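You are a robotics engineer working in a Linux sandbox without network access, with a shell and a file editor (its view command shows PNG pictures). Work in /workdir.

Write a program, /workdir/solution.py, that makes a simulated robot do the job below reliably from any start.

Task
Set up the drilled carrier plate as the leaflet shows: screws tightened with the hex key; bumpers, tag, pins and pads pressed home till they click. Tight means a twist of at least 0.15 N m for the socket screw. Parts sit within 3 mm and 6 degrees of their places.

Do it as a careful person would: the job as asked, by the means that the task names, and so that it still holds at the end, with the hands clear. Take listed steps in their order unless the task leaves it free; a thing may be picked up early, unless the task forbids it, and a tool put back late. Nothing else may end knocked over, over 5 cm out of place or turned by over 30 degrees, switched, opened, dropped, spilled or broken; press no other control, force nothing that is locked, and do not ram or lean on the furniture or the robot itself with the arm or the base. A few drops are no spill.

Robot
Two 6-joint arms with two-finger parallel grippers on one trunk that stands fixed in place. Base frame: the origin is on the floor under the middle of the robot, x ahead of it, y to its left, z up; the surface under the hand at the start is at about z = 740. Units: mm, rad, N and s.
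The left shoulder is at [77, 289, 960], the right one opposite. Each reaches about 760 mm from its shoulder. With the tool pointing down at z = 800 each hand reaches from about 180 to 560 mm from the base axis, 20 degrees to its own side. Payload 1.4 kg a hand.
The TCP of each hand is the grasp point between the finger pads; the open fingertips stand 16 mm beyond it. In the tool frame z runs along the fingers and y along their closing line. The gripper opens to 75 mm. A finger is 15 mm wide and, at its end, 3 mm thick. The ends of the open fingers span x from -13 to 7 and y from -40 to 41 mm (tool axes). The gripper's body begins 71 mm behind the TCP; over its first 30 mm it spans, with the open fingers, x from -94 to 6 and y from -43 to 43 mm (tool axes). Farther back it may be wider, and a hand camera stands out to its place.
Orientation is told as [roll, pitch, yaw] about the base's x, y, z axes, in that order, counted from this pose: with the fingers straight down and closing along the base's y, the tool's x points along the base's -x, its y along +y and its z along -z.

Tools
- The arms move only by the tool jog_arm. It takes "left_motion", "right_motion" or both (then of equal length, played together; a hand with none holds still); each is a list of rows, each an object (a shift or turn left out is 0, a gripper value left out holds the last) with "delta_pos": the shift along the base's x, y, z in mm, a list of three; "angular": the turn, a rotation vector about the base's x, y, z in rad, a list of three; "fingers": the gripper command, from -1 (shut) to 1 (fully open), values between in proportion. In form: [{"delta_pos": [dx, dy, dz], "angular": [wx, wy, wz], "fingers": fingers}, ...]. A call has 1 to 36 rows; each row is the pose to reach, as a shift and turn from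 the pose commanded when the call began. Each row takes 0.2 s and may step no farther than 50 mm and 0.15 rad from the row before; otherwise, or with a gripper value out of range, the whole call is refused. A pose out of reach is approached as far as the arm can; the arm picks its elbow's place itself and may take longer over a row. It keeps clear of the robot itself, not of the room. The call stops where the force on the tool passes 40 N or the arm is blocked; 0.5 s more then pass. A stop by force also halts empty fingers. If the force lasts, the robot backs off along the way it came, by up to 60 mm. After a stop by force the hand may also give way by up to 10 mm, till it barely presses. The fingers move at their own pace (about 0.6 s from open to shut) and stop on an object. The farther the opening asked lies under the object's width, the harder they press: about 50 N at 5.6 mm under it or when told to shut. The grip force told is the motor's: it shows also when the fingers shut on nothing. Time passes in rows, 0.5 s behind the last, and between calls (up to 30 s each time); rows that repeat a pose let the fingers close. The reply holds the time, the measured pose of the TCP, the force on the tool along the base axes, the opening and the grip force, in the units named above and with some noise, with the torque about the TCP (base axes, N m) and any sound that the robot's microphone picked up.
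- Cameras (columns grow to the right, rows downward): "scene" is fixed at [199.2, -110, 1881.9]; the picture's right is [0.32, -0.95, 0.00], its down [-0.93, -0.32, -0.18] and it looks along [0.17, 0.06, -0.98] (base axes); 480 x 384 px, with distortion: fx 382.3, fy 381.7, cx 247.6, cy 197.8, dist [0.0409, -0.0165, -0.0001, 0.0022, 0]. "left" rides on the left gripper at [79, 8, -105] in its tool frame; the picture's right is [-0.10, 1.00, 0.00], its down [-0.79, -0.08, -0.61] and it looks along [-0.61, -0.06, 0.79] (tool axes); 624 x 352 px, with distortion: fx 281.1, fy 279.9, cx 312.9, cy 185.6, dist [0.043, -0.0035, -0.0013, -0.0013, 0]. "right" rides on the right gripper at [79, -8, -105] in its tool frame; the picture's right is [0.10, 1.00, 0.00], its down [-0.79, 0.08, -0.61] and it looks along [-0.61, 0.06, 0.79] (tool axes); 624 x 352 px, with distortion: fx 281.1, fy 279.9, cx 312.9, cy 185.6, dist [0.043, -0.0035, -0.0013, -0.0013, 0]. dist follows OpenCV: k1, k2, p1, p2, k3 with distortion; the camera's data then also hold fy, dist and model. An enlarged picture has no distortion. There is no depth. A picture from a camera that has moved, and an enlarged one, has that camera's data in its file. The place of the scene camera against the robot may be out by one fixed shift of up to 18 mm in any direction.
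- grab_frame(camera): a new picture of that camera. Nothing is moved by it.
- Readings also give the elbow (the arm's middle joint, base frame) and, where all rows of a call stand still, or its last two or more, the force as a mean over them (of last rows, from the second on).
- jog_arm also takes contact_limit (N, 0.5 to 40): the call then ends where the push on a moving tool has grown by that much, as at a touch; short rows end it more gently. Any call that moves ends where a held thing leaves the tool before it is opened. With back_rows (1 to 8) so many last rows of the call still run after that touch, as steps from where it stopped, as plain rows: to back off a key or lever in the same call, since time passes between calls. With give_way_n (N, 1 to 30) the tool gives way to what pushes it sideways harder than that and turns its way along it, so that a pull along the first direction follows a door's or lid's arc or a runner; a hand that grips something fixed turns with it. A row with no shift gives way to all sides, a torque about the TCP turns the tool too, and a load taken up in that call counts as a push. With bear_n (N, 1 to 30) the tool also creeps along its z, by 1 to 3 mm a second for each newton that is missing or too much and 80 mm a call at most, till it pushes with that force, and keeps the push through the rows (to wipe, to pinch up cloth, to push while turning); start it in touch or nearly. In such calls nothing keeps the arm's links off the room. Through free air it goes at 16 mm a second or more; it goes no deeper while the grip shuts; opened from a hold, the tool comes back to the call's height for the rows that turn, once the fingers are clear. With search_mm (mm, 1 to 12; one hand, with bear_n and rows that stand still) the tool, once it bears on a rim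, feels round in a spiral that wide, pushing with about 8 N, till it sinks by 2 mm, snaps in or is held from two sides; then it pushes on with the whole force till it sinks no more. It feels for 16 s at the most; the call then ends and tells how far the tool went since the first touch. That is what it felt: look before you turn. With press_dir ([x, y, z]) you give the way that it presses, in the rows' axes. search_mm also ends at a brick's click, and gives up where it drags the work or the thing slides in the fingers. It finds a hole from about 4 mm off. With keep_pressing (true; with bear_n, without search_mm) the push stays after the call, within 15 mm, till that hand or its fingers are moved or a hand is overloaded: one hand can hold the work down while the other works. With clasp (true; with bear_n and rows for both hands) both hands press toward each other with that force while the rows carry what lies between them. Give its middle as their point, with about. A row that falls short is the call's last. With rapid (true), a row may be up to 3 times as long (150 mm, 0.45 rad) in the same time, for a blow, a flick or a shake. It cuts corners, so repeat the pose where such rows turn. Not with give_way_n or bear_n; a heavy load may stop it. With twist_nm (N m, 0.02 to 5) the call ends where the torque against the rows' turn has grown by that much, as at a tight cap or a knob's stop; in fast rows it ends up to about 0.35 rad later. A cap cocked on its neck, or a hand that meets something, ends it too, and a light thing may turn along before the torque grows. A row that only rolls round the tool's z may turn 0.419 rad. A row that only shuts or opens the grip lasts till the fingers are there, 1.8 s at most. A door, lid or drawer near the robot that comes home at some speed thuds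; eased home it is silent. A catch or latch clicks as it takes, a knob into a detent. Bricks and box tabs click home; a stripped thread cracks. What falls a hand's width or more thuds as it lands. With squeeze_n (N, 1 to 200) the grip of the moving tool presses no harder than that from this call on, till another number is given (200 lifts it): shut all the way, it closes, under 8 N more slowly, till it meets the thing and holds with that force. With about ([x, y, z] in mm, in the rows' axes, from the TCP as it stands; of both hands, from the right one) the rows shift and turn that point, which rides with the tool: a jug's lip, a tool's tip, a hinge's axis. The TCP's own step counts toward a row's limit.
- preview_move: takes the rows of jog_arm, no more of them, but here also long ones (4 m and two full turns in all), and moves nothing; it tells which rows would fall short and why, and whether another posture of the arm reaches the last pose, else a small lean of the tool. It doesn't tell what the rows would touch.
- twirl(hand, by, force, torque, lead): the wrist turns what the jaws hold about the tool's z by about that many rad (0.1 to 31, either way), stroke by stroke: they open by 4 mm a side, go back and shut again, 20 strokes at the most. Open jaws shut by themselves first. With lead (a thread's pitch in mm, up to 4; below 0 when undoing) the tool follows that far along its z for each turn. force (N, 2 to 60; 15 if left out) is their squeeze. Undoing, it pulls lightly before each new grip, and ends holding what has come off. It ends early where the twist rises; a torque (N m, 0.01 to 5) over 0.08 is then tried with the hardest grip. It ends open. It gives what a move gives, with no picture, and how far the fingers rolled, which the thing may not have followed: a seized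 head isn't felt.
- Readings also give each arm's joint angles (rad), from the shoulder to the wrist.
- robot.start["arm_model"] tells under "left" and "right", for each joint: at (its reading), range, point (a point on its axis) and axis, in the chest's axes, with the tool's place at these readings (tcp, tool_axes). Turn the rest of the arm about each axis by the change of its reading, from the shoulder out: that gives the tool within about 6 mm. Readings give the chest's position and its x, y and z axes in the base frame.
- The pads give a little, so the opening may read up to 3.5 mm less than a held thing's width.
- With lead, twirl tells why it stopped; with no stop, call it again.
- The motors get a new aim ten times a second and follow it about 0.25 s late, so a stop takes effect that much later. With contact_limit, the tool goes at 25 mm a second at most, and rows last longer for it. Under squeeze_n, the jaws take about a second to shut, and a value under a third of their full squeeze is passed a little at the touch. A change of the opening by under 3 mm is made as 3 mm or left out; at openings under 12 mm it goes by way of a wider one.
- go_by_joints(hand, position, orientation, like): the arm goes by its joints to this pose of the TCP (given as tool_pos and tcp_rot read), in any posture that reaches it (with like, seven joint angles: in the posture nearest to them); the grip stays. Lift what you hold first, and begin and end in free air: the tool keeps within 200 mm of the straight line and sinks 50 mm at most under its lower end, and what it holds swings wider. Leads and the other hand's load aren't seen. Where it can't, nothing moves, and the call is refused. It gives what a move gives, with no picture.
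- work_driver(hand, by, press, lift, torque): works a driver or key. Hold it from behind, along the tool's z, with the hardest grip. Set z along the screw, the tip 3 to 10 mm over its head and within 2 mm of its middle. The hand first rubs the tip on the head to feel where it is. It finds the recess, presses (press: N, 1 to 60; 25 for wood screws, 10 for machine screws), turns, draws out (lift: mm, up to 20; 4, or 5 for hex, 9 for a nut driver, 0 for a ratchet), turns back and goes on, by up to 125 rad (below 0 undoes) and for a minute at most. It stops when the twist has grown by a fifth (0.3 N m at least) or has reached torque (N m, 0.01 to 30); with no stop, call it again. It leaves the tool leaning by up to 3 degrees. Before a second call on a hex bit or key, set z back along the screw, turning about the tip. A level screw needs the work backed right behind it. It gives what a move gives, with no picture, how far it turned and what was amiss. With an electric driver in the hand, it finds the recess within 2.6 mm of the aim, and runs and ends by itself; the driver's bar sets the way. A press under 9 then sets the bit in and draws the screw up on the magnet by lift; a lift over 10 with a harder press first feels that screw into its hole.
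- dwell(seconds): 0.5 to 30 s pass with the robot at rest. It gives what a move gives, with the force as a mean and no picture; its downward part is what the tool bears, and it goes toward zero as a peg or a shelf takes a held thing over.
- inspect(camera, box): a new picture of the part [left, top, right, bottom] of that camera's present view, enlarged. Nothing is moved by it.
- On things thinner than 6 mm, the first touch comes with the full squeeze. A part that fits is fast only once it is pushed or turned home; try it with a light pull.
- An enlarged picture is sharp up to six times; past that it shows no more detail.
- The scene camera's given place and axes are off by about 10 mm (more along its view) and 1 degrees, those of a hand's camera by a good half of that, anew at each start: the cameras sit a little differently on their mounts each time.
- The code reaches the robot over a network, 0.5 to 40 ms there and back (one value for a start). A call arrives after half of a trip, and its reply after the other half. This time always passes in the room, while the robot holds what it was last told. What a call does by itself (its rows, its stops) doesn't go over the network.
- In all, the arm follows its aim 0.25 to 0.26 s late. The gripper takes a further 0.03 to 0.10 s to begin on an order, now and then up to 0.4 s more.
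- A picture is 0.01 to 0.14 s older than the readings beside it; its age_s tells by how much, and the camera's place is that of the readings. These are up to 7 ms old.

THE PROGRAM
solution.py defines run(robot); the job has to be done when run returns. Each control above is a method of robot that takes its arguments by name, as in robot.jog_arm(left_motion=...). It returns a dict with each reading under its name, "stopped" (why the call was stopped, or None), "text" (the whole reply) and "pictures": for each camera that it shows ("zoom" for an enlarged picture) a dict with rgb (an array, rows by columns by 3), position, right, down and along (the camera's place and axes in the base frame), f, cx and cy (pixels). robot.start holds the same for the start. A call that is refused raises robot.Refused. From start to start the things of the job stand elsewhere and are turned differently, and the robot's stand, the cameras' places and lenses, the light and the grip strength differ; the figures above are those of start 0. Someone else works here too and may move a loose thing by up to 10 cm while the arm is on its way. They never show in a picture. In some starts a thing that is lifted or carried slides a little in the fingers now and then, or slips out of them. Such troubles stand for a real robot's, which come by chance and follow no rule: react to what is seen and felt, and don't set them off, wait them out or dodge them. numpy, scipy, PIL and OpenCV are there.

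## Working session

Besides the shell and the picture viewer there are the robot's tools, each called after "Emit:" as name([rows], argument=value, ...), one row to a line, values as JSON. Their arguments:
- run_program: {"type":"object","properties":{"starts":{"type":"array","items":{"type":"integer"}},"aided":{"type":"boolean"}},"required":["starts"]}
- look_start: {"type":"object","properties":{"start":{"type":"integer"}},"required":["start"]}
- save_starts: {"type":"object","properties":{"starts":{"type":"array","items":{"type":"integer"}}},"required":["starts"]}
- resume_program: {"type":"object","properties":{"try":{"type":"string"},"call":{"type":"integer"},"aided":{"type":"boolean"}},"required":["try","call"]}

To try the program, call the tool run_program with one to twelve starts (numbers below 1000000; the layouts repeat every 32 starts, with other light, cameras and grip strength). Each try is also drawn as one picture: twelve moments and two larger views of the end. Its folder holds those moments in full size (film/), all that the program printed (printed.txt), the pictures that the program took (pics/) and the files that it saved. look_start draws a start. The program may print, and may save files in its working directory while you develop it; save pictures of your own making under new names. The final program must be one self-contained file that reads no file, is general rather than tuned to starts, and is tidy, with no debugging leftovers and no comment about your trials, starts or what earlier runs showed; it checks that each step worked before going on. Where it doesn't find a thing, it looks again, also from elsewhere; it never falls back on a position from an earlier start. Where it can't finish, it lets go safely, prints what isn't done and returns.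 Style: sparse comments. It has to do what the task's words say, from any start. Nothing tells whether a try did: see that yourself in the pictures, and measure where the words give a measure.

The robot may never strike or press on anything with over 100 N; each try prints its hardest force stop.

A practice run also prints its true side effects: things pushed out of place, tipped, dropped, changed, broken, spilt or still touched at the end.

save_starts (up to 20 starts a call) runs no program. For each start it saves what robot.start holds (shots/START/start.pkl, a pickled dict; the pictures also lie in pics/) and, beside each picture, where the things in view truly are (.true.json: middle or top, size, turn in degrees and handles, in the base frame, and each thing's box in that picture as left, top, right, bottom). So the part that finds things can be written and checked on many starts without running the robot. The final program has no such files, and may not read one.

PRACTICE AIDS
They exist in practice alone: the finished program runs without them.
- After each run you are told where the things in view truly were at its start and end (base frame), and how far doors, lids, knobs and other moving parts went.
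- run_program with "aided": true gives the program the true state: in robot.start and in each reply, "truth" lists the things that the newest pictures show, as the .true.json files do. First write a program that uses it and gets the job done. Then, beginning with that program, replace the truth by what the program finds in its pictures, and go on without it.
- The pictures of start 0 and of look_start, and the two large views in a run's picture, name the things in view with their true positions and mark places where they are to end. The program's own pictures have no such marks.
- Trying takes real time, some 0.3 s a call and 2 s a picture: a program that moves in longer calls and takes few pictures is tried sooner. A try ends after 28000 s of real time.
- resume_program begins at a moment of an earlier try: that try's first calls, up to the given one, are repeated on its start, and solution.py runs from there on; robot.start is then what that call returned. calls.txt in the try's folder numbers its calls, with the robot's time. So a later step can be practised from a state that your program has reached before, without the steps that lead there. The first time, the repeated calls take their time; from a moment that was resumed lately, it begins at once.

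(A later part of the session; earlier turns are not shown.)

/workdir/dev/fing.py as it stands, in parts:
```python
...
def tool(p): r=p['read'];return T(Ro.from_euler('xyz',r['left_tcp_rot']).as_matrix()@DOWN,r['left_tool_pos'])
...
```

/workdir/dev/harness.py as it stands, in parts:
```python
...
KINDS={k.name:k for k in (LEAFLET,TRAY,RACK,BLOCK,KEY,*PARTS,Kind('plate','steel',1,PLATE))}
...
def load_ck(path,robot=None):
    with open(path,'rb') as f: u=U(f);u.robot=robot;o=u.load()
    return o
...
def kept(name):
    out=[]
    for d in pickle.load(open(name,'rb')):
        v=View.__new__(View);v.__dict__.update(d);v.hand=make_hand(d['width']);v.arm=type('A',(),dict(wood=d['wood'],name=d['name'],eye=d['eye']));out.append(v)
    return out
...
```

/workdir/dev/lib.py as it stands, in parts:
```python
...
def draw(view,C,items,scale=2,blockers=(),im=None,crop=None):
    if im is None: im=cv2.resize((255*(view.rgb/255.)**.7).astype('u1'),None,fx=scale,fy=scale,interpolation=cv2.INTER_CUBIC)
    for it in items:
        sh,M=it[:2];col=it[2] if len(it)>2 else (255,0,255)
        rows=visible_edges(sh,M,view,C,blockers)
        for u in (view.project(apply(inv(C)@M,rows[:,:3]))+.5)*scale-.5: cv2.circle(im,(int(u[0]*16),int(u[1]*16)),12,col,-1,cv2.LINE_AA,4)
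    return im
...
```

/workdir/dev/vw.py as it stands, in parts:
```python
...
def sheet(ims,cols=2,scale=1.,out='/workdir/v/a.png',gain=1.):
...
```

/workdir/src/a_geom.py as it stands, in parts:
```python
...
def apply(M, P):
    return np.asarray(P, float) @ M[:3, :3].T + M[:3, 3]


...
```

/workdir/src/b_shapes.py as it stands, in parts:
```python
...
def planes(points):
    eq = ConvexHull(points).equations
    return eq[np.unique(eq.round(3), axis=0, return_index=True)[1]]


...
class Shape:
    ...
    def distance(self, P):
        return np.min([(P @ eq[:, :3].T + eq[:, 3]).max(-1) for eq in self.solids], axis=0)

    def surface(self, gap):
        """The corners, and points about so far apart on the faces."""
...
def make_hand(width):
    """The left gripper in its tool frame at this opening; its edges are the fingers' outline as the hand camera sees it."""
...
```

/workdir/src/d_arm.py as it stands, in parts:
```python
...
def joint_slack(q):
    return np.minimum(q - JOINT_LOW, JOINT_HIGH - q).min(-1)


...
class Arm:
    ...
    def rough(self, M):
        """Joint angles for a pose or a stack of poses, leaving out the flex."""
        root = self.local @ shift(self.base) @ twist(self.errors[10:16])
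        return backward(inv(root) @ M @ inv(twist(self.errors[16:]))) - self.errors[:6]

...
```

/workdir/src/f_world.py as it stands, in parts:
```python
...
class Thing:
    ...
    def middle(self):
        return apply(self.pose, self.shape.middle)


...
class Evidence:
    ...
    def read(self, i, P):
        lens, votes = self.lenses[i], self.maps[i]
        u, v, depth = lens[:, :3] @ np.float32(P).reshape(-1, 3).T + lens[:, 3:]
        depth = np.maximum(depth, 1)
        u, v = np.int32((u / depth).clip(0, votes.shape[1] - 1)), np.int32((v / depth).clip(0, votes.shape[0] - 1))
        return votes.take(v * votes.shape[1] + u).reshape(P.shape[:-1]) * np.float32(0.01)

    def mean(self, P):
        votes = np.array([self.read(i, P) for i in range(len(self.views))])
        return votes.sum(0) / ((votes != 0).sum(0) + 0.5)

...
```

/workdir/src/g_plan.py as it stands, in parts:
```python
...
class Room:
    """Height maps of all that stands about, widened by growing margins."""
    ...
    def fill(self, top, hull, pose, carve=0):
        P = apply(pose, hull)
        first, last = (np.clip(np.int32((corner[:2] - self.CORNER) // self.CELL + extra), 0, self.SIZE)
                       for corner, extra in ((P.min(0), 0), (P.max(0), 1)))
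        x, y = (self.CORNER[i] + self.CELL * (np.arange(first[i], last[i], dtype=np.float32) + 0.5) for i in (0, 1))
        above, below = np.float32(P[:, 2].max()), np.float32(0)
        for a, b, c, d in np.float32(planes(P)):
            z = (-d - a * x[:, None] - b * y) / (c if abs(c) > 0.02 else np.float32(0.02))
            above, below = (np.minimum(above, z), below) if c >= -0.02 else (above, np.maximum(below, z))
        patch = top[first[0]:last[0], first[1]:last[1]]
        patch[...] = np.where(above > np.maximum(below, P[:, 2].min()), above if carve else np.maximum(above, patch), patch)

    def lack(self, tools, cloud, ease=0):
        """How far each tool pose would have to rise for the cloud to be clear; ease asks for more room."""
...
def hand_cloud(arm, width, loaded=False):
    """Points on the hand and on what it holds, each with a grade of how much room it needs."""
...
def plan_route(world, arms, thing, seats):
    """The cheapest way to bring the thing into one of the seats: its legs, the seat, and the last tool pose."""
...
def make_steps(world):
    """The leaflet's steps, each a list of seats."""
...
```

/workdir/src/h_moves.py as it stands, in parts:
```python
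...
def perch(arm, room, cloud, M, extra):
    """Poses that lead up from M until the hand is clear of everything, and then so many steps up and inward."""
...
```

```bash
cd /workdir; grep -v "jog_arm\|inspect\|grab_frame" runs/021_start0/log.txt | awk '/===== corner 4/,/===== D gold/' | cut -c1-150; grep -v "jog_arm\|inspect\|grab_frame" runs/021_start0/log.txt | awk '/===== corner 1/,/ZZZ/' | cut -c1-150 | head -50
```

```text
===== corner 4 bumper [('right', False, 28, 0)] lean 0.0 0.02 t 220.3
examine bumper 0.84 0.89 112 [ 0.73 -1.07  0.99]
examine bumper 0.85 0.86 112 [0.04 0.13 0.24]
miss [-0.17 -0.67  0.19  0.12 -0.17  0.03]
closed 24.3 28 22.8 [ 0.74 -0.46  0.49  0.08  0.14 -0.11]
held bumper 0.61 67 [-2.06 -0.39  0.86  0.08 -0.26  0.  ]
held bumper 0.61 67 [-0.19 -0.05  0.28  0.05 -0.03  0.  ]
plate 0.69 632 [ 0.96  0.82  0.74 -0.06 -0.19  0.1 ]
held bumper 0.6 67 [-0.02  0.01  0.01  0.01  0.01 -0.  ]
plate 0.68 556 [-0.06  0.25  0.13  0.11  0.06 -0.01]
hover [-0.72 -1.   16.69]
held bumper 0.6 67 [ 0.    0.    0.03  0.01 -0.07 -0.  ]
plate 0.69 542 [-0.19  0.28 -0.23 -0.09  0.07  0.01]
hover [-0.37  0.42 14.97]
held bumper 0.6 67 [-0.01  0.    0.01  0.02 -0.01 -0.  ]
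plate 0.69 542 [ 0.03  0.13  0.08  0.01 -0.05 -0.01]
hover [-0.29  0.44 14.98]
touch [-0.46  0.2  10.68]
push 2 [-0.52  0.11  9.69] [-0.23 -0.01] F [-0.1 -0.6  1.8] 24.3
push 5 [0.78 0.54 8.03] [-0.25  0.02] F [-1.3  1.2  3.4] 24.3
push 8 [1.38 0.36 7.1 ] [-0.51 -0.04] F [-0.2  0.   5.4] 24.3
push 11 [ 1.43  0.17 -1.43] [-0.18  0.19] F [ 1.7 -0.7 14. ] 25.1
push 14 [ 1.66  0.4  -1.95] [-0.44  0.01] F [ 1.6  1.4 14.2] 26.6
push 17 [ 2.12 -0.02 -1.95] [-0.59  0.15] F [ 1.5  0.8 18. ] 26.6
push 20 [ 2.24 -0.25 -1.85] [-0.62  0.23] F [ 2.5  1.1 20.7] 26.6
push 24 [ 2.17 -0.35 -1.85] [-0.54  0.31] F [ 0.1  0.3 24.4] 26.6
push 28 [ 0.4  -1.55 -2.79] [-0.22  0.51] F [ 1.4  2.1 26.5] 26.6
push 32 [-0.33 -1.86 -3.83] [-0.21  0.49] F [ 2.5  1.3 31.9] 26.6
push 2 [ 1.34 -0.41 -1.55] [-0.5   0.19] F [1.2 0.5 0.8] 26.6
held bumper 0.69 55 [-0.06 -0.13 -0.18 -0.01 -0.3   0.01]
plate 0.72 439 [ 0.29 -0.68  0.71 -0.03  0.   -0.05]
seated [ 1.39  0.26 -2.18]
push 0 [ 0.96  0.28 -0.3 ] [-0.36 -0.1 ] F [-1.3  0.3  0.5] 26.6
===== D gold post [('left', False, 20, 0)] lean 0.0 0.03 t 259.6
===== corner 1 bumper [('left', False, 28, 0)] lean 0.0 0.2 t 545.1
examine bumper 0.84 0.92 113 [ 1.22 -0.8  -0.96]
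examine bumper 0.85 0.88 113 [ 0.07 -0.11 -0.3 ]
miss [ 0.41 -0.56 -0.28  0.13  0.07  0.1 ]
closed 24.3 28 23.3 [ 0.39  0.56  0.65 -0.02  0.02  0.09]
held bumper 0.64 67 [-1.59 -0.65  0.76 -0.21  0.48  0.01]
held bumper 0.51 67 [-0.01 -0.31 -0.02 -0.05 -0.15  0.01]
plate 0.68 285 [ 0.81 -1.87  0.88 -0.21 -0.12 -0.35]
held bumper 0.51 67 [-0.02 -0.05 -0.   -0.01  0.03  0.  ]
plate 0.77 228 [-0.06  0.2   0.02 -0.1  -0.    0.03]
hover [ 0.13 -0.71 16.91]
held bumper 0.5 66 [ 0.03 -0.06 -0.01 -0.   -0.01  0.  ]
plate 0.76 223 [ 0.27  0.94 -0.26 -0.06 -0.02  0.06]
hover [-1.72 -1.26 13.15]
held bumper 0.5 66 [ 0.01 -0.02 -0.01 -0.01 -0.11  0.  ]
plate 0.75 224 [-0.08  0.5   0.   -0.06  0.    0.13]
hover [-0.78 -0.51 14.66]
held bumper 0.48 66 [-0.01  0.01  0.02 -0.   -0.09 -0.  ]
plate 0.75 222 [ 0.04 -0.14 -0.14 -0.05  0.   -0.06]
hover [-0.51  0.54 14.02]
touch [-0.61  0.92 10.07]
push 2 [0.7  1.24 8.85] [-0.12 -0.07] F [-2.5  1.1  2.3] 24.3
push 5 [0.67 2.09 8.91] [-0.34 -0.1 ] F [0.8 0.5 4.1] 24.3
push 8 [0.65 2.54 7.34] [-0.2  -0.24] F [0.  0.3 6.2] 24.3
push 11 [ 1.01  2.89 -1.2 ] [-0.09 -0.23] F [-4.7  2.   9.3] 26.6
push 14 [ 1.16  2.81 -0.58] [-0.17 -0.24] F [ 1.   0.1 15.3] 26.6
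push 17 [ 1.07  2.72 -0.15] [-0.24 -0.2 ] F [ 1.3 -0.7 18.3] 26.6
push 20 [1.01 2.94 0.02] [ 0.03 -0.31] F [-0.4  0.6 21.2] 26.6
push 24 [0.75 2.91 0.52] [-0.19 -0.27] F [-1.8 -0.7 24. ] 26.6
push 28 [-1.65  3.24 -1.55] [ 0.44 -0.31] F [-0.6 -0.1 28.6] 26.6
push 32 [-3.1   3.68 -4.5 ] [ 0.74 -0.41] F [ 1.  -0.2 33.3] 26.6
STOPTEXT t: 600.0
left_tool_pos: [517.8, 184.8, 786.0]
left_tcp_rot: [0.054, 0.023, 1.278]
left_wrist_force: [3.7, -1.2, 0.5]
left_torque: [-0.03, 0.05, -0.01]
left_grip_width: 26.6
left_finger_force: 25.7
left_joint angles: [0.15, 1.038, 0.0, 1.052, 1.108, 1.555, 1.426]
left_elbow: [305.1, 263.0, 1093.9]
right_tool_pos: [285.5, -449.7, 1007.4]
right_tcp_rot: [0.017, 0.007, -0.525]
right_wrist_force: [0.6, -0.4, 0.0]
right_torque: [0.0, -0.01, 0.01]
right_grip_width: 31.9
right_finger_force: 0.1
right_joint angles: [-0.586, 0.175, 0.0, 1.527, 1.447, 1.553, -0.061]
right_elbow: [114.9, -336.1, 1219.8]
left joints allow a turn about the tool's z of: [3.665, -0.524]
chest position: [0.1, -0.0, 960.1]
```

```bash
cd /workdir; grep -v "jog_arm\|inspect\|grab_frame" runs/021_start8/log.txt | awk '/===== A black/,/===== D pad/' | cut -c1-150; grep -v "jog_arm\|inspect\|grab_frame" runs/021_start8/log.txt | awk '/===== thick/,/ZZZ/' | cut -c1-150 | grep -v "^held\|^plate" | head -60; grep -v "jog_arm\|inspect\|grab_frame" runs/021_start8/log.txt | grep "====="; cat dev/show.py
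```

```text
===== A black post [('left', False, 20, 30)] lean 30.0 1.04 t 265.8
examine black post 0.12 -0.62 172 [4.39 1.49 0.2 ]
===== D pad [('left', False, 24, 0)] lean 0.0 0.22 t 270.0
===== thick thick pin [('left', False, 24, 15), ('right', True, 16, 46)] lean 38.0 6.53 t 390.8
examine thick pin 0.49 0.61 212 [ 0.49 -0.26  0.89]
examine thick pin 0.51 0.56 211 [0.23 0.38 0.52]
miss [ 0.37 -0.51  0.92 -0.14  0.15  0.09]
closed 23.2 24 57.3 [-0.05  0.62  0.11  0.07 -0.14 -0.2 ]
offered 0.45 175 [-1.7  -0.68 -0.23] apart 20.58
offered 0.51 170 [0.27 0.06 0.73] apart 6.22
miss [ 0.26  0.53  1.61 -0.19 -0.04 -0.12]
closed 15.1 16 57.1 [ 0.04 -0.17 -0.09  0.18 -0.    0.09]
hover [-5.09 -3.53 14.64]
hover [-1.28 -0.07 12.16]
hover [-1.23 -0.1  11.21]
hover [-2.57 -1.68 14.89]
hover [-0.56 -0.1  17.7 ]
touch [-2.03 -1.26 14.57]
push 2 [-1.5  -1.27 15.27] [0.08 0.2 ] F [-1.5 -1.7  1.6] 15.1
push 4 [-1.38 -1.22 15.18] [0.2  0.32] F [-0.3  1.   4.9] 15.1
push 7 [-1.25 -1.13 15.3 ] [0.17 0.29] F [-0.1  1.2  8.5] 15.1
seen -1.93 -2.04 14.34
push 0 [-1.84 -2.28 13.95] [0.34 0.37] F [ 0.2 -0.2  0. ] 15.1
hover [-4.93 -4.22 14.59]
hover [-1.79 -1.48 14.06]
hover [-2.02  0.04 12.91]
hover [-1.05 -0.21 12.44]
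hover [ 1.18 -0.38 18.06]
touch [-0.86 -1.85 14.69]
push 2 [-0.82 -2.04 14.85] [0.19 0.32] F [-1.8 -1.   1.6] 15.1
push 4 [-0.64 -1.92 15.17] [0.24 0.37] F [ 0.3 -0.5  4.9] 15.1
push 7 [-0.44 -1.74 15.27] [0.17 0.29] F [-0.8  0.1  8.6] 15.1
seen -0.6 -2.74 14.25
push 0 [-0.52 -2.98 13.93] [0.13 0.47] F [0.3 0.7 1.3] 15.1
hover [-1.87 -3.4  14.45]
hover [-5.12 -3.04 14.57]
hover [-1.89  1.03 14.99]
hover [-1.82  0.38 13.22]
hover [-4.46 -2.17 16.16]
touch [-4.26 -2.46 15.3 ]
push 2 [-4.29 -2.59 15.38] [0.4  0.49] F [-1.7 -1.3  1.5] 15.1
push 4 [-4.   -2.83 15.47] [0.48 0.53] F [-1.8  0.3  4.5] 15.1
push 7 [-4.09 -2.57 15.56] [0.52 0.5 ] F [-2.  -0.8  8.4] 15.1
seen -4.74 -2.8 14.56
push 0 [-4.32 -3.03 13.98] [0.56 0.63] F [-1.5  0.6  0.1] 15.1
hover [-5.44 -3.78 14.63]
hover [-1.12  0.02 12.08]
hover [-1.23 -0.16 11.39]
hover [ 2.18 -0.15 15.32]
hover [ 3.95 -1.6  20.42]
touch [ 1.45 -4.04 15.16]
push 2 [ 1.37 -4.16 15.5 ] [-0.2  0.5] F [0.3 0.9 1.7] 15.1
push 4 [ 1.73 -3.84 15.64] [-0.44  0.28] F [-0.3  0.2  3.3] 15.1
push 7 [ 1.46 -3.1  15.81] [-0.41  0.3 ] F [1.1 1.1 7.6] 15.1
seen 0.86 -4.28 14.32
push 0 [ 0.95 -4.72 14.91] [-0.11  0.59] F [4.  4.2 0.7] 15.1
hover [ 0.4  -4.29 14.48]
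hover [-2.55 -4.24 14.55]
hover [-2.31 -1.41 14.34]
hover [-1.   -1.34 13.33]
hover [ 0.11 -1.94 14.93]
touch [-0.44 -3.36 14.9 ]
push 2 [-0.32 -3.17 15.16] [0.23 0.32] F [-0.1  0.7  1.5] 15.1
===== corner 4 bumper [('right', False, 28, 0)] lean 0.0 0.15 t 176.4
===== D gold post [('left', False, 20, 0)] lean 0.0 0.03 t 216.6
===== A black post [('left', False, 20, 30)] lean 30.0 1.04 t 265.8
===== D pad [('left', False, 24, 0)] lean 0.0 0.22 t 270.0
===== thin thin pin [('left', False, 20, 15)] lean 15.0 0.2 t 308.2
===== tag tag [('left', False, 28, 0)] lean 0.0 1.16 t 349.0
===== thick thick pin [('left', False, 24, 15), ('right', True, 16, 46)] lean 38.0 6.53 t 390.8
from harness import *
vs=kept(sys.argv[1]);sel=sys.argv[2:];ims=[]
for i,v in enumerate(vs):
    if sel and str(i) not in sel and v.info[0] not in sel and v.info[1] not in sel: continue
    items=[(KINDS[v.info[1]].shape,v.info[2])] if v.info[1] in KINDS else []
    im=draw(v,v.pose,items,1,[(v.hand,v.tool,.5)]);cv2.putText(im,f'{i} {v.info[0]}',(5,20),0,.6,(255,255,0));ims.append(im)
sheet(ims,4 if len(ims)>9 else 3,.75 if len(ims)>9 else 1)
```

```bash
cd /workdir
ls runs/021_start8/film; cd dev; python3 - <<'E'
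from harness import *
vs=kept('ins8b.pkl')
print([(i,v.info[0],v.info[1]) for i,v in enumerate(vs) if v.info[0] in('examine','after')][:12])
vs=kept('ins0b.pkl')
print([(i,v.info[0],v.info[1]) for i,v in enumerate(vs) if v.info[1]=='bumper'])
E
```

```text
00_0s.png
01_28s.png
02_49s.png
03_73s.png
04_117s.png
05_176s.png
06_207s.png
07_261s.png
08_323s.png
09_399s.png
10_466s.png
11_570s.png
[(0, 'examine', 'bumper'), (1, 'examine', 'bumper'), (17, 'after', 'bumper'), (18, 'examine', 'gold post'), (19, 'examine', 'gold post'), (35, 'after', 'gold post'), (36, 'examine', 'black post'), (37, 'examine', 'pad'), (38, 'examine', 'pad'), (52, 'after', 'pad'), (53, 'examine', 'thin pin'), (54, 'examine', 'thin pin')]
[(0, 'examine', 'bumper'), (1, 'examine', 'bumper'), (2, 'held', 'bumper'), (4, 'held', 'bumper'), (6, 'held', 'bumper'), (8, 'held', 'bumper'), (10, 'held', 'bumper'), (12, 'held', 'bumper'), (13, 'after', 'bumper'), (113, 'examine', 'bumper'), (114, 'examine', 'bumper'), (115, 'held', 'bumper'), (117, 'held', 'bumper'), (119, 'held', 'bumper'), (121, 'held', 'bumper'), (123, 'held', 'bumper'), (125, 'held', 'bumper')]
```

```bash
cd /workdir/dev; python3 - <<'E'
from harness import *
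ims=[]
for f,sel in (('ins0b.pkl',(1,2,10,12,13,123)),('ins8b.pkl',(18,35,36))):
  vs=kept(f)
  for i in sel:
    v=vs[i];items=[(KINDS[v.info[1]].shape,v.info[2])]
    im=draw(v,v.pose,items,1,[(v.hand,v.tool,.5)]);cv2.putText(im,f'{i} {v.info[0]}',(5,20),0,.6,(255,255,0));ims.append(im)
sheet(ims,3,.85)
E
```

```text
(no output)
```

View /workdir/v/a.png

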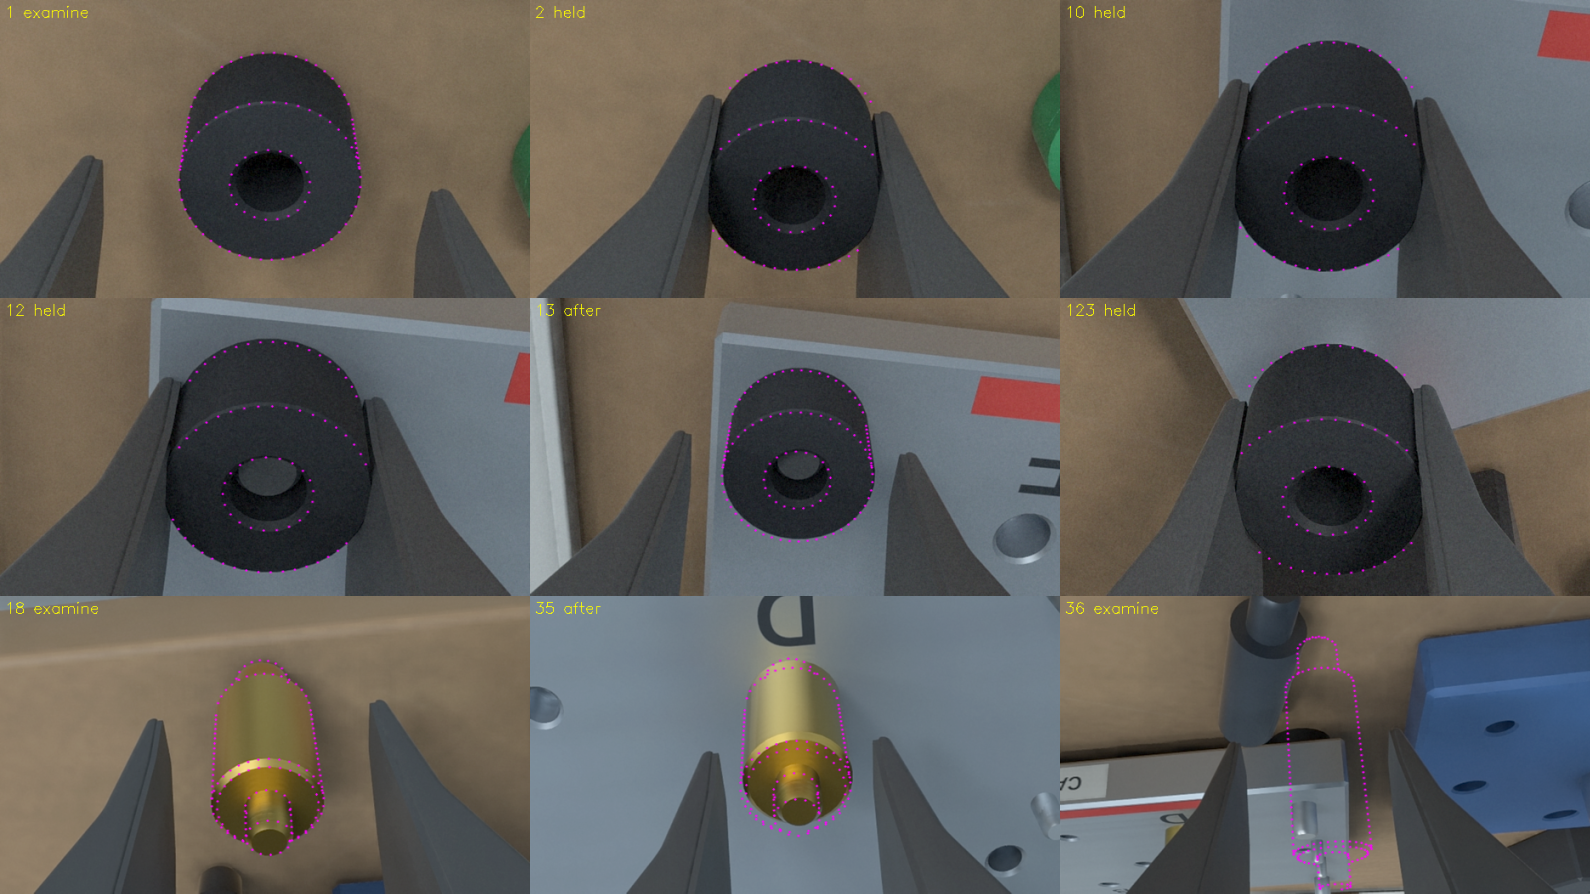

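```bash
cd /workdir/dev; ls ck; cat > t53.py <<'E'
from harness import *
job,_=load_ck('ck/8_216.6.pkl');W=job.world;arm=job.arms[0]
steps=make_steps(W)
plans=[(p,t) for t in W.all(SHORT_POST) for p in [plan_route(W,job.arms,t,[steps[4][0]])] if p]
(cost,legs,seat,tool),g=min(plans,key=lambda p:p[0][0])
b=min(W.all(TALL_POST),key=lambda t:norm(t.middle()-g.middle()))
print(g.middle(),b.middle(),legs[0].take)
pts=apply(b.pose,b.shape.surface(2))
def dist(M,w): return make_hand(w).distance(apply(inv(M),pts)*arm.mirror).min()
print([round(dist(legs[0].take,w),1) for w in (40,34,29,20)],apply(inv(legs[0].take),b.pose@(0,0,73,1)) if 0 else (inv(legs[0].take)@b.pose@(0,0,73,1)))
opening=job.opening(arm,Room(W,g),legs[0].take,20)
way=perch(arm,Room(W),hand_cloud(arm,opening),legs[0].take,0)
print(opening,[(M[:3,3].round(),round(dist(M,opening),1)) for M in way])
vs=kept('ins8b.pkl')
for i in range(18,37): print(i,vs[i].info[0],vs[i].tool[:3,3])
E
python3 t53.py; cd ..; python3 - <<'E'
import cv2,numpy as np
ims=[cv2.imread(f'runs/021_start8/film/{n}.png')[60:300,100:400] for n in('06_207s','07_261s','08_323s')]
cv2.imwrite('v/a.png',cv2.resize(np.hstack(ims),None,fx=1.7,fy=1.7,interpolation=cv2.INTER_CUBIC))
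E
```

```text
0_220.3.pkl
0_259.6.pkl
0_304.8.pkl
0_352.9.pkl
0_392.5.pkl
0_433.3.pkl
0_475.0.pkl
0_545.1.pkl
8_176.4.pkl
8_216.6.pkl
8_265.8.pkl
8_308.2.pkl
8_349.0.pkl
8_390.8.pkl
[348.05 262.25 765.99] [408.73 245.99 775.99] [[ -1.     0.    -0.   348.06]
 [  0.     1.    -0.   262.25]
 [  0.    -0.    -1.   777.99]
 [  0.     0.     0.     1.  ]]
[np.float64(-0.2), np.float64(-2.7), np.float64(-3.7), np.float64(-4.3)] [-60.64 -16.27 -34.01   1.  ]
40 [(array([348., 262., 778.]), np.float64(-0.2))]
18 examine [348.73 263.01 778.6 ]
19 examine [351.24 262.66 777.98]
20 held [349.67 262.29 777.25]
21 wide [497.94 186.63 816.99]
22 held [497.94 186.63 816.99]
23 wide [497.52 185.45 805.35]
24 held [497.52 185.46 805.34]
25 wide [499.66 182.63 805.7 ]
26 held [499.87 182.37 805.79]
27 wide [498.18 181.17 810.66]
28 held [498.17 181.17 810.66]
29 wide [498.36 182.1  810.11]
30 held [498.41 182.08 810.15]
31 wide [498.09 182.61 807.96]
32 held [498.1  182.61 807.96]
33 wide [498.79 182.96 790.56]
34 held [498.66 182.94 790.29]
35 after [498.   183.42 809.37]
36 examine [403.37 244.98 789.1 ]
```

View /workdir/v/a.png

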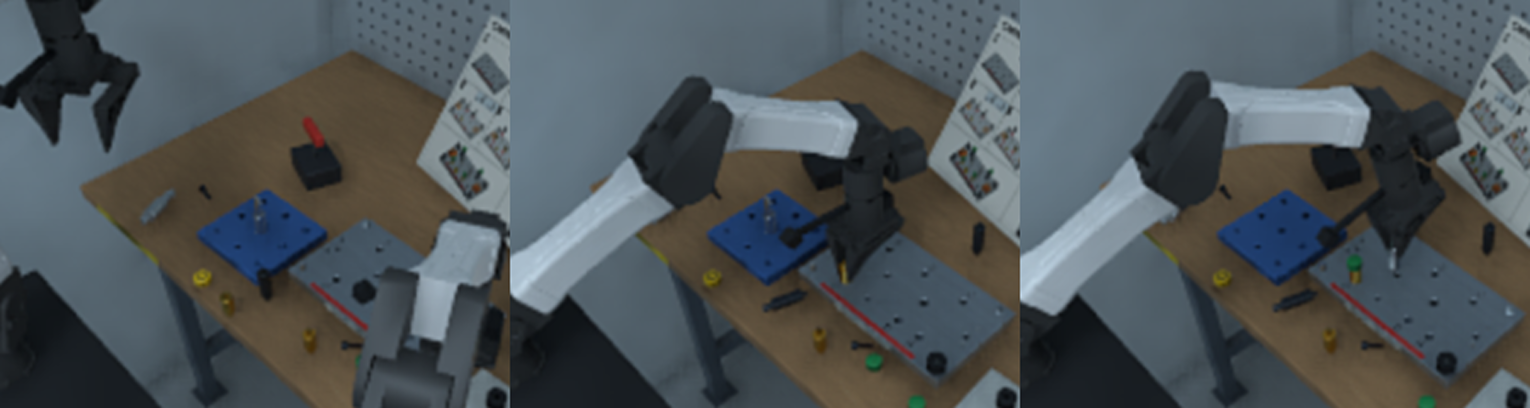

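```bash
cd /workdir/dev; cat >> t53.py <<'E'
room=Room(W);M=legs[0].take;c=hand_cloud(arm,40)
maps=room.maps.reshape(7,*room.SIZE)
for t in (g,b):
    i,j=np.int32((t.middle()[:2]-room.CORNER)/2);print(t.kind.name,maps[0,i-8:i+9,j].round())
print([room.lack(M[None],c,e) for e in range(4)],[Room(W,g).lack(M[None],hand_cloud(arm,29),e) for e in range(4)],joint_slack(arm.rough(M)))
print([len(h) for h in b.shape.hulls], len(c[0]))
E
python3 t53.py | tail -4; sed -n 20,62p ../src/b_shapes.py
```

```text
gold post [740. 740. 740. 740. 740. 740. 740. 740. 740. 740. 740. 740. 740. 740. 740. 740. 740.]
black post [740. 740. 740. 740. 740. 740. 740. 740. 740. 740. 740. 740. 740. 740. 740. 740. 740.]
[array([-20.79], dtype=float32), array([-20.79], dtype=float32), array([-20.79], dtype=float32), array([-3.99], dtype=float32)] [array([-20.79], dtype=float32), array([-20.79], dtype=float32), array([-20.79], dtype=float32), array([-3.99], dtype=float32)] 0.9680706271934841
[24, 24, 24] 581
    def __init__(self):
        self.hulls, self.solids, self.walls = [], [], []
        self.rows, self.sunk = np.zeros((0, 14)), 0.35

    def add_solid(self, points):
        self.hulls.append(np.asarray(points, float))
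        self.solids.append(planes(points))
        corners = np.vstack(self.hulls)
        self.middle = (corners.min(0) + corners.max(0)) / 2
        self.radius = norm(corners - self.middle, axis=1).max()
        return self

    def add_edge(self, P, along, face1, face2, weight=1.0, dark=0):
        one = np.ones((len(P), 1))
        self.rows = np.vstack([self.rows, np.hstack([P, one * along, one * face1, one * face2, one * weight, one * dark])])

    def add_line(self, a, b, face1, face2, gap=2.0, weight=1.0, dark=0):
        a, b = np.array(a, float), np.array(b, float)
        n = max(1, round(norm(b - a) / gap))
        self.add_edge(a + ((np.arange(n) + 0.5) / n)[:, None] * (b - a), unit(b - a), face1, face2, weight, dark)

    def add_mark(self, outline, z, gap=1.5, weight=1.0, dark=0):
        """A closed outline on an upward face; with dark, its left side is the darker one."""
        for a, b in zip(outline, np.roll(outline, -1, 0)):
            self.add_line((*a, z), (*b, z), EZ, EZ, gap, weight, dark)

    def add_ring(self, x, y, z, r, face1=(0, 1), face2=(0, 1), weight=1.0, dark=0):
        out = np.c_[circle(0, 0, 1, max(14, int(3.5 * r))), np.zeros(max(14, int(3.5 * r)))]
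        self.add_edge(r * out + (x, y, z), np.cross(EZ, out), face1[0] * out + face1[1] * EZ,
                      face2[0] * out + face2[1] * EZ, weight, dark)

    def add_bore(self, x, y, z, r, chamfer=1.0):
        self.add_ring(x, y, z, r + chamfer, (0, 1), (-0.7, 0.7), 0.8)
        self.add_ring(x, y, z - chamfer, r, (-0.7, 0.7), (-1, 0), 1.5, 1)
        self.sunk = chamfer + 0.2
        return self

    def add_block(self, points, gap=2.0):
        self.add_solid(points)
        points, faces = self.hulls[-1], self.solids[-1]
        on = abs(points @ faces[:, :3].T + faces[:, 3]) < 0.05
        for i in range(len(faces)):
            for j in range(i):
```

```bash
cd /workdir/dev; cat >> t53.py <<'E'
top=np.full(Room.SIZE,740,np.float32)
for h in b.shape.hulls:
    room.fill(top,h,b.pose);print(top.max(),apply(b.pose,h).min(0),apply(b.pose,h).max(0))
print(b.pose)
print(planes(apply(b.pose,b.shape.hulls[1])))
for t in W.things:
    i,j=np.int32((t.middle()[:2]-room.CORNER)/2);print(t.kind.name,maps[0,i,j].round(),end='; ')
E
python3 t53.py | tail -24; sed -n 62,99p ../src/b_shapes.py; sed -n 1,12p ../src/f_world.py
```

```text
[array([-20.79], dtype=float32), array([-20.79], dtype=float32), array([-20.79], dtype=float32), array([-3.99], dtype=float32)] [array([-20.79], dtype=float32), array([-20.79], dtype=float32), array([-20.79], dtype=float32), array([-3.99], dtype=float32)] 0.9680706271934841
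[24, 24, 24] 581
740.0 [402.84 240.09 739.98] [414.65 251.9  753.49]
740.0 [398.7  235.98 753.48] [418.74 255.99 802.99]
740.0 [404.7  241.98 803.98] [412.7  249.98 811.99]
[[  1.    -0.    -0.   408.75]
 [ -0.     1.    -0.   246.  ]
 [  0.     0.     1.   738.99]
 [  0.     0.     0.     1.  ]]
[[  -0.97   -0.26   -0.    449.44]
 [  -0.97    0.26   -0.    321.98]
 [  -0.71   -0.71   -0.    453.88]
 [  -0.71    0.71   -0.    105.65]
 [  -0.26   -0.97   -0.    334.13]
 [  -0.26    0.97    0.   -141.57]
 [  -0.     -0.      1.   -802.6 ]
 [   0.      0.     -1.    753.1 ]
 [   0.26   -0.97   -0.    122.25]
 [   0.26    0.97    0.   -353.44]
 [   0.71   -0.71    0.   -124.97]
 [   0.71    0.71    0.   -473.2 ]
 [   0.97   -0.26    0.   -341.29]
 [   0.97    0.26    0.   -468.76]]
leaflet 912.0; tray 749.0; rack 838.0; key block 779.0; hex key 779.0; end guide 758.0; end guide 758.0; pad 740.0; pad 740.0; pad 740.0; pad 740.0; tag 740.0; gold post 740.0; black post 740.0; bumper 740.0; bumper 749.0; bumper 768.0; bumper 740.0; black post 740.0; screw 750.0; screw 750.0; thick pin 740.0; gold post 740.0; thin pin 838.0;             for j in range(i):
                ends = points[on[:, i] & on[:, j]]
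                if len(ends) == 2 and norm(ends[0] - ends[1]) > 3:
                    self.add_line(*ends, faces[i, :3], faces[j, :3], gap)
        return self

    def add_lathe(self, profile, x=0.0, y=0.0):
        """A turned solid; the profile runs as (radius, z) from bottom to top."""
        pts = np.array([(0, profile[0][1]), *profile, (0, profile[-1][1])], float)
        faces = unit(np.diff(pts, axis=0)[:, ::-1] * (1, -1))
        for i in range(1, len(pts) - 1):
            (r0, z0), (r1, z1) = pts[i], pts[i + 1]
            inner = faces[i - 1, 0] * faces[i, 1] < faces[i - 1, 1] * faces[i, 0]
            self.add_ring(x, y, z0, r0, faces[i - 1], faces[i], 0.4 if inner else 1.0)
            if z1 - z0 > 2.5:
                self.walls.append((x, y, r0, z0, r1, z1))
                self.add_solid(np.vstack([np.c_[circle(x, y, r, 12), np.full(12, z)] for r, z in pts[i:i + 2]]))
        return self

    def edges(self, eye):
        """Edge samples that face the eye: point, direction, outward direction if on the outline, weight, dark side."""
        P, along, f1, f2 = (self.rows[:, i:i + 3] for i in (0, 3, 6, 9))
        ray = unit(eye - P)
        a, b = (f1 * ray).sum(1) > 0.04, (f2 * ray).sum(1) > 0.04
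        crease = a & b & (abs(f1 - f2).sum(1) > 0.01)
        out = [np.c_[P, along, (f1 + f2) * (a ^ b)[:, None], self.rows[:, 12] * np.where(crease, 0.45, 1), self.rows[:, 13]][a | b]]
        for x, y, r0, z0, r1, z1 in self.walls:
            e = eye - (x, y, z0)
            c = (r0 + e[2] * (r1 - r0) / (z1 - z0)) / max(norm(e[:2]), 1e-6)
            if abs(c) < 0.98:
                n = max(2, round((z1 - z0) / 1.7))
                t = ((np.arange(n) + 0.5) / n)[:, None]
                for side in (-1, 1):
                    u = rz(heading(e) + side * np.arccos(c))[:, 0]
                    d = (r1 - r0) * u + (z1 - z0) * EZ
                    out.append(np.c_[(x, y, z0) + r0 * u + t * d, np.tile(np.r_[unit(d), u, 1, 0], (n, 1))])
        return np.vstack(out)


# ---------------------------------------------------------------- finding the things

class Thing:
    def __init__(self, kind, pose, fill=1.0, edges=1.0):
        self.kind, self.pose, self.shape = kind, pose, kind.shape
        self.home, self.fill, self.edges = False, fill, edges

    def middle(self):
        return apply(self.pose, self.shape.middle)
```

```bash
cd /workdir; export OMP_NUM_THREADS=1 OPENBLAS_NUM_THREADS=1; python3 - <<'E'
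def sub(f,a,b,n=1):
    s=open(f).read();assert a in s,(f,a);open(f,'w').write(s.replace(a,b) if n==0 else s.replace(a,b,n))
f='src/g_plan.py'
sub(f,"""            z = (-d - a * x[:, None] - b * y) / (c if abs(c) > 0.02 else np.float32(0.02))
""","""            z = -d - a * x[:, None] - b * y
            z = z / c if abs(c) > 0.02 else 1e4 * (z - c * np.float32(P[:, 2].mean()) + 0.3)
""")
E
cat > dev/ed.py <<'E'
def sub(f,a,b,n=1):
    f='/workdir/src/'+f;s=open(f).read();assert a in s,(f,a);assert n==0 or s.count(a)==1,(f,a,s.count(a));open(f,'w').write(s.replace(a,b))
def cut(f,a,b,new=''):
    "replace from the start of a up to (not including) b"
    f='/workdir/src/'+f;s=open(f).read();i=s.index(a);j=s.index(b,i+1) if b else len(s);open(f,'w').write(s[:i]+new+s[j:])
E
cd dev; python3 t53.py | tail -1; echo; cat t30.py; cat t27.py
```

```text
leaflet 912.0; tray 749.0; rack 838.0; key block 845.0; hex key 845.0; end guide 758.0; end guide 758.0; pad 753.0; pad 753.0; pad 754.0; pad 754.0; tag 760.0; gold post 792.0; black post 812.0; bumper 758.0; bumper 766.0; bumper 786.0; bumper 758.0; black post 812.0; screw 750.0; screw 750.0; thick pin 764.0; gold post 792.0; thin pin 838.0; 
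from lib import *
def true_world(n):
    arms,views,d=load_survey(n);plate=d['plate'];G=gauge(plate)
    K={k.name:k for k in (LEAFLET,TRAY,RACK,BLOCK,KEY,*PARTS)}
    W=World.__new__(World);W.plate=plate;W.things=[]
    W.bench=Thing(Kind('bench','wood',1,Shape().add_solid(box(-213,482,-615,606,-1,0))),level(plate,TABLE))
    seen=[Thing(K[k],p) for k,p in pickle.load(open(f'/workdir/dev/sv/things{n}.pkl','rb'))]
    for t in truth(n):
        k=TRUE[t['name']];tilt=np.radians(t['tilt']);c=apply(G,t['centre']);yaw=np.radians(t['yaw'])
        near=[x for x in seen if x.kind is k and norm(x.middle()-c)<12]
        if t['tilt']>20 and near: yaw=heading(near[0].pose[:3,2]) if abs(near[0].pose[2,2])<.95 else 0
        R,o=placed(k,np.r_[c,yaw,tilt][None]);th=Thing(k,frame(R[0],o[0]))
        if t['tilt']<5 and k is not THIN_PIN: th.pose[2,3]=W0(th.pose[2,3])
        W.things.append(th)
    for x in seen:
        if len(W.all(x.kind))<x.kind.count and all(norm(x.middle()-y.middle())>15 or x.kind in (LEAFLET,TRAY,RACK,BLOCK,KEY) for y in W.things): W.things.append(x)
    for a in arms: a.held=None
    return W,arms
W0=lambda z:min((740,748,750,760,768),key=lambda f:abs(f-z))
def lean(g): return round(np.degrees(np.arctan2(-g[2,0],-g[2,2])))
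if __name__=='__main__':
  for n in [int(a) for a in sys.argv[1:]] or LAYOUTS:
    W,arms=true_world(n);t0=time.time();out=[]
    for step in make_steps(W):
        while step:
            kind=step[0].kind;seats=[s for s in step if s.kind is kind]
            th=[t for t in W.all(kind) if not t.home]
            plans=[(p,t) for t in th[:1] for p in [plan_route(W,arms,t,seats)] if p]
            if not plans:
                out.append(f"NONE({kind.name} {th and th[0].middle().round()} t{th and np.degrees(angle(th[0].pose[:3,2],EZ)).round()})");seat=seats[0];t=th and th[0]
            else:
                (cost,legs,seat,tool),t=min(plans,key=lambda p:p[0][0])
                if len(legs)>2 or cost>7.5 or (abs(lean(legs[0].grasp))>46 and kind not in (SCREW,THICK_PIN)): out.append(kind.name.split()[-1][:5]+':'+''.join(('^' if l.aloft else '_')+l.arm.name[0]+str(lean(l.grasp)) for l in legs)+f'={cost:.0f}')
            step.remove(seat)
            if t: t.pose=seat.pose;t.home=True
    print(n,W.plate[:2,3].round(),f'{time.time()-t0:.0f}s',' '.join(out),flush=True)
from lib import *
for n in [int(a) for a in sys.argv[1:]] or LAYOUTS:
    arms,views,d=load_survey(n);plate=d['plate'];t0=time.time()
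    for a in arms: a.wood=find_wood([v for v in views if v.arm is a][:8])
    W=World(plate,views);t1=time.time();W.find_missing(views);G=inv(gauge(plate));msg=[];errs=[]
    for t in truth(n):
        k=TRUE[t['name']];c=[(norm(apply(G,x.middle())-t['centre']),i,x) for i,x in enumerate(W.all(k))]
        if not c or min(c)[0]>8: msg.append(f"MISS {k.name} {t['centre']} {min(c)[0] if c else 0:.0f}");continue
        e,_,x=min(c);errs.append(e);tilt=np.degrees(angle(x.pose[:3,2],EZ))
        if abs(tilt-t['tilt'])>9: msg.append(f"tilt {k.name} {tilt:.0f}/{t['tilt']}")
        elif k is GUIDE and abs(wrap(heading((G@x.pose)[:3,0])-np.radians(t['yaw'])))>.15: msg.append(f"yaw {np.degrees(heading((G@x.pose)[:3,0])):.0f}/{t['yaw']}")
    msg+=[f'count {k.name} {len(W.all(k))}' for k in (LEAFLET,TRAY,RACK,BLOCK,KEY,*PARTS) if len(W.all(k))!=k.count]
    low=min((x.fill,x.kind.name,x.edges) for x in W.things);le=min((x.edges,x.kind.name) for x in W.things)
    print(n,f'{t1-t0:.0f}+{time.time()-t1:.0f}s err {np.mean(errs):.1f}/{max(errs):.1f} low {low[0]:.2f} {low[1]} e {le[0]:.2f} {le[1]}',[apply(inv(plate),x.pose[:3,3])[:2].round() for x in W.all(LEAFLET)],msg,flush=True)
    pickle.dump([(x.kind.name,x.pose) for x in W.things],open(f'sv/things{n}.pkl','wb'))
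    if len(sys.argv)==2: sheet([draw(v,v.pose,[(x.shape,x.pose) for x in W.things],1.5,[(v.hand,v.tool,1)]) for v in (views[0],views[2],views[9],views[14])],2)
```

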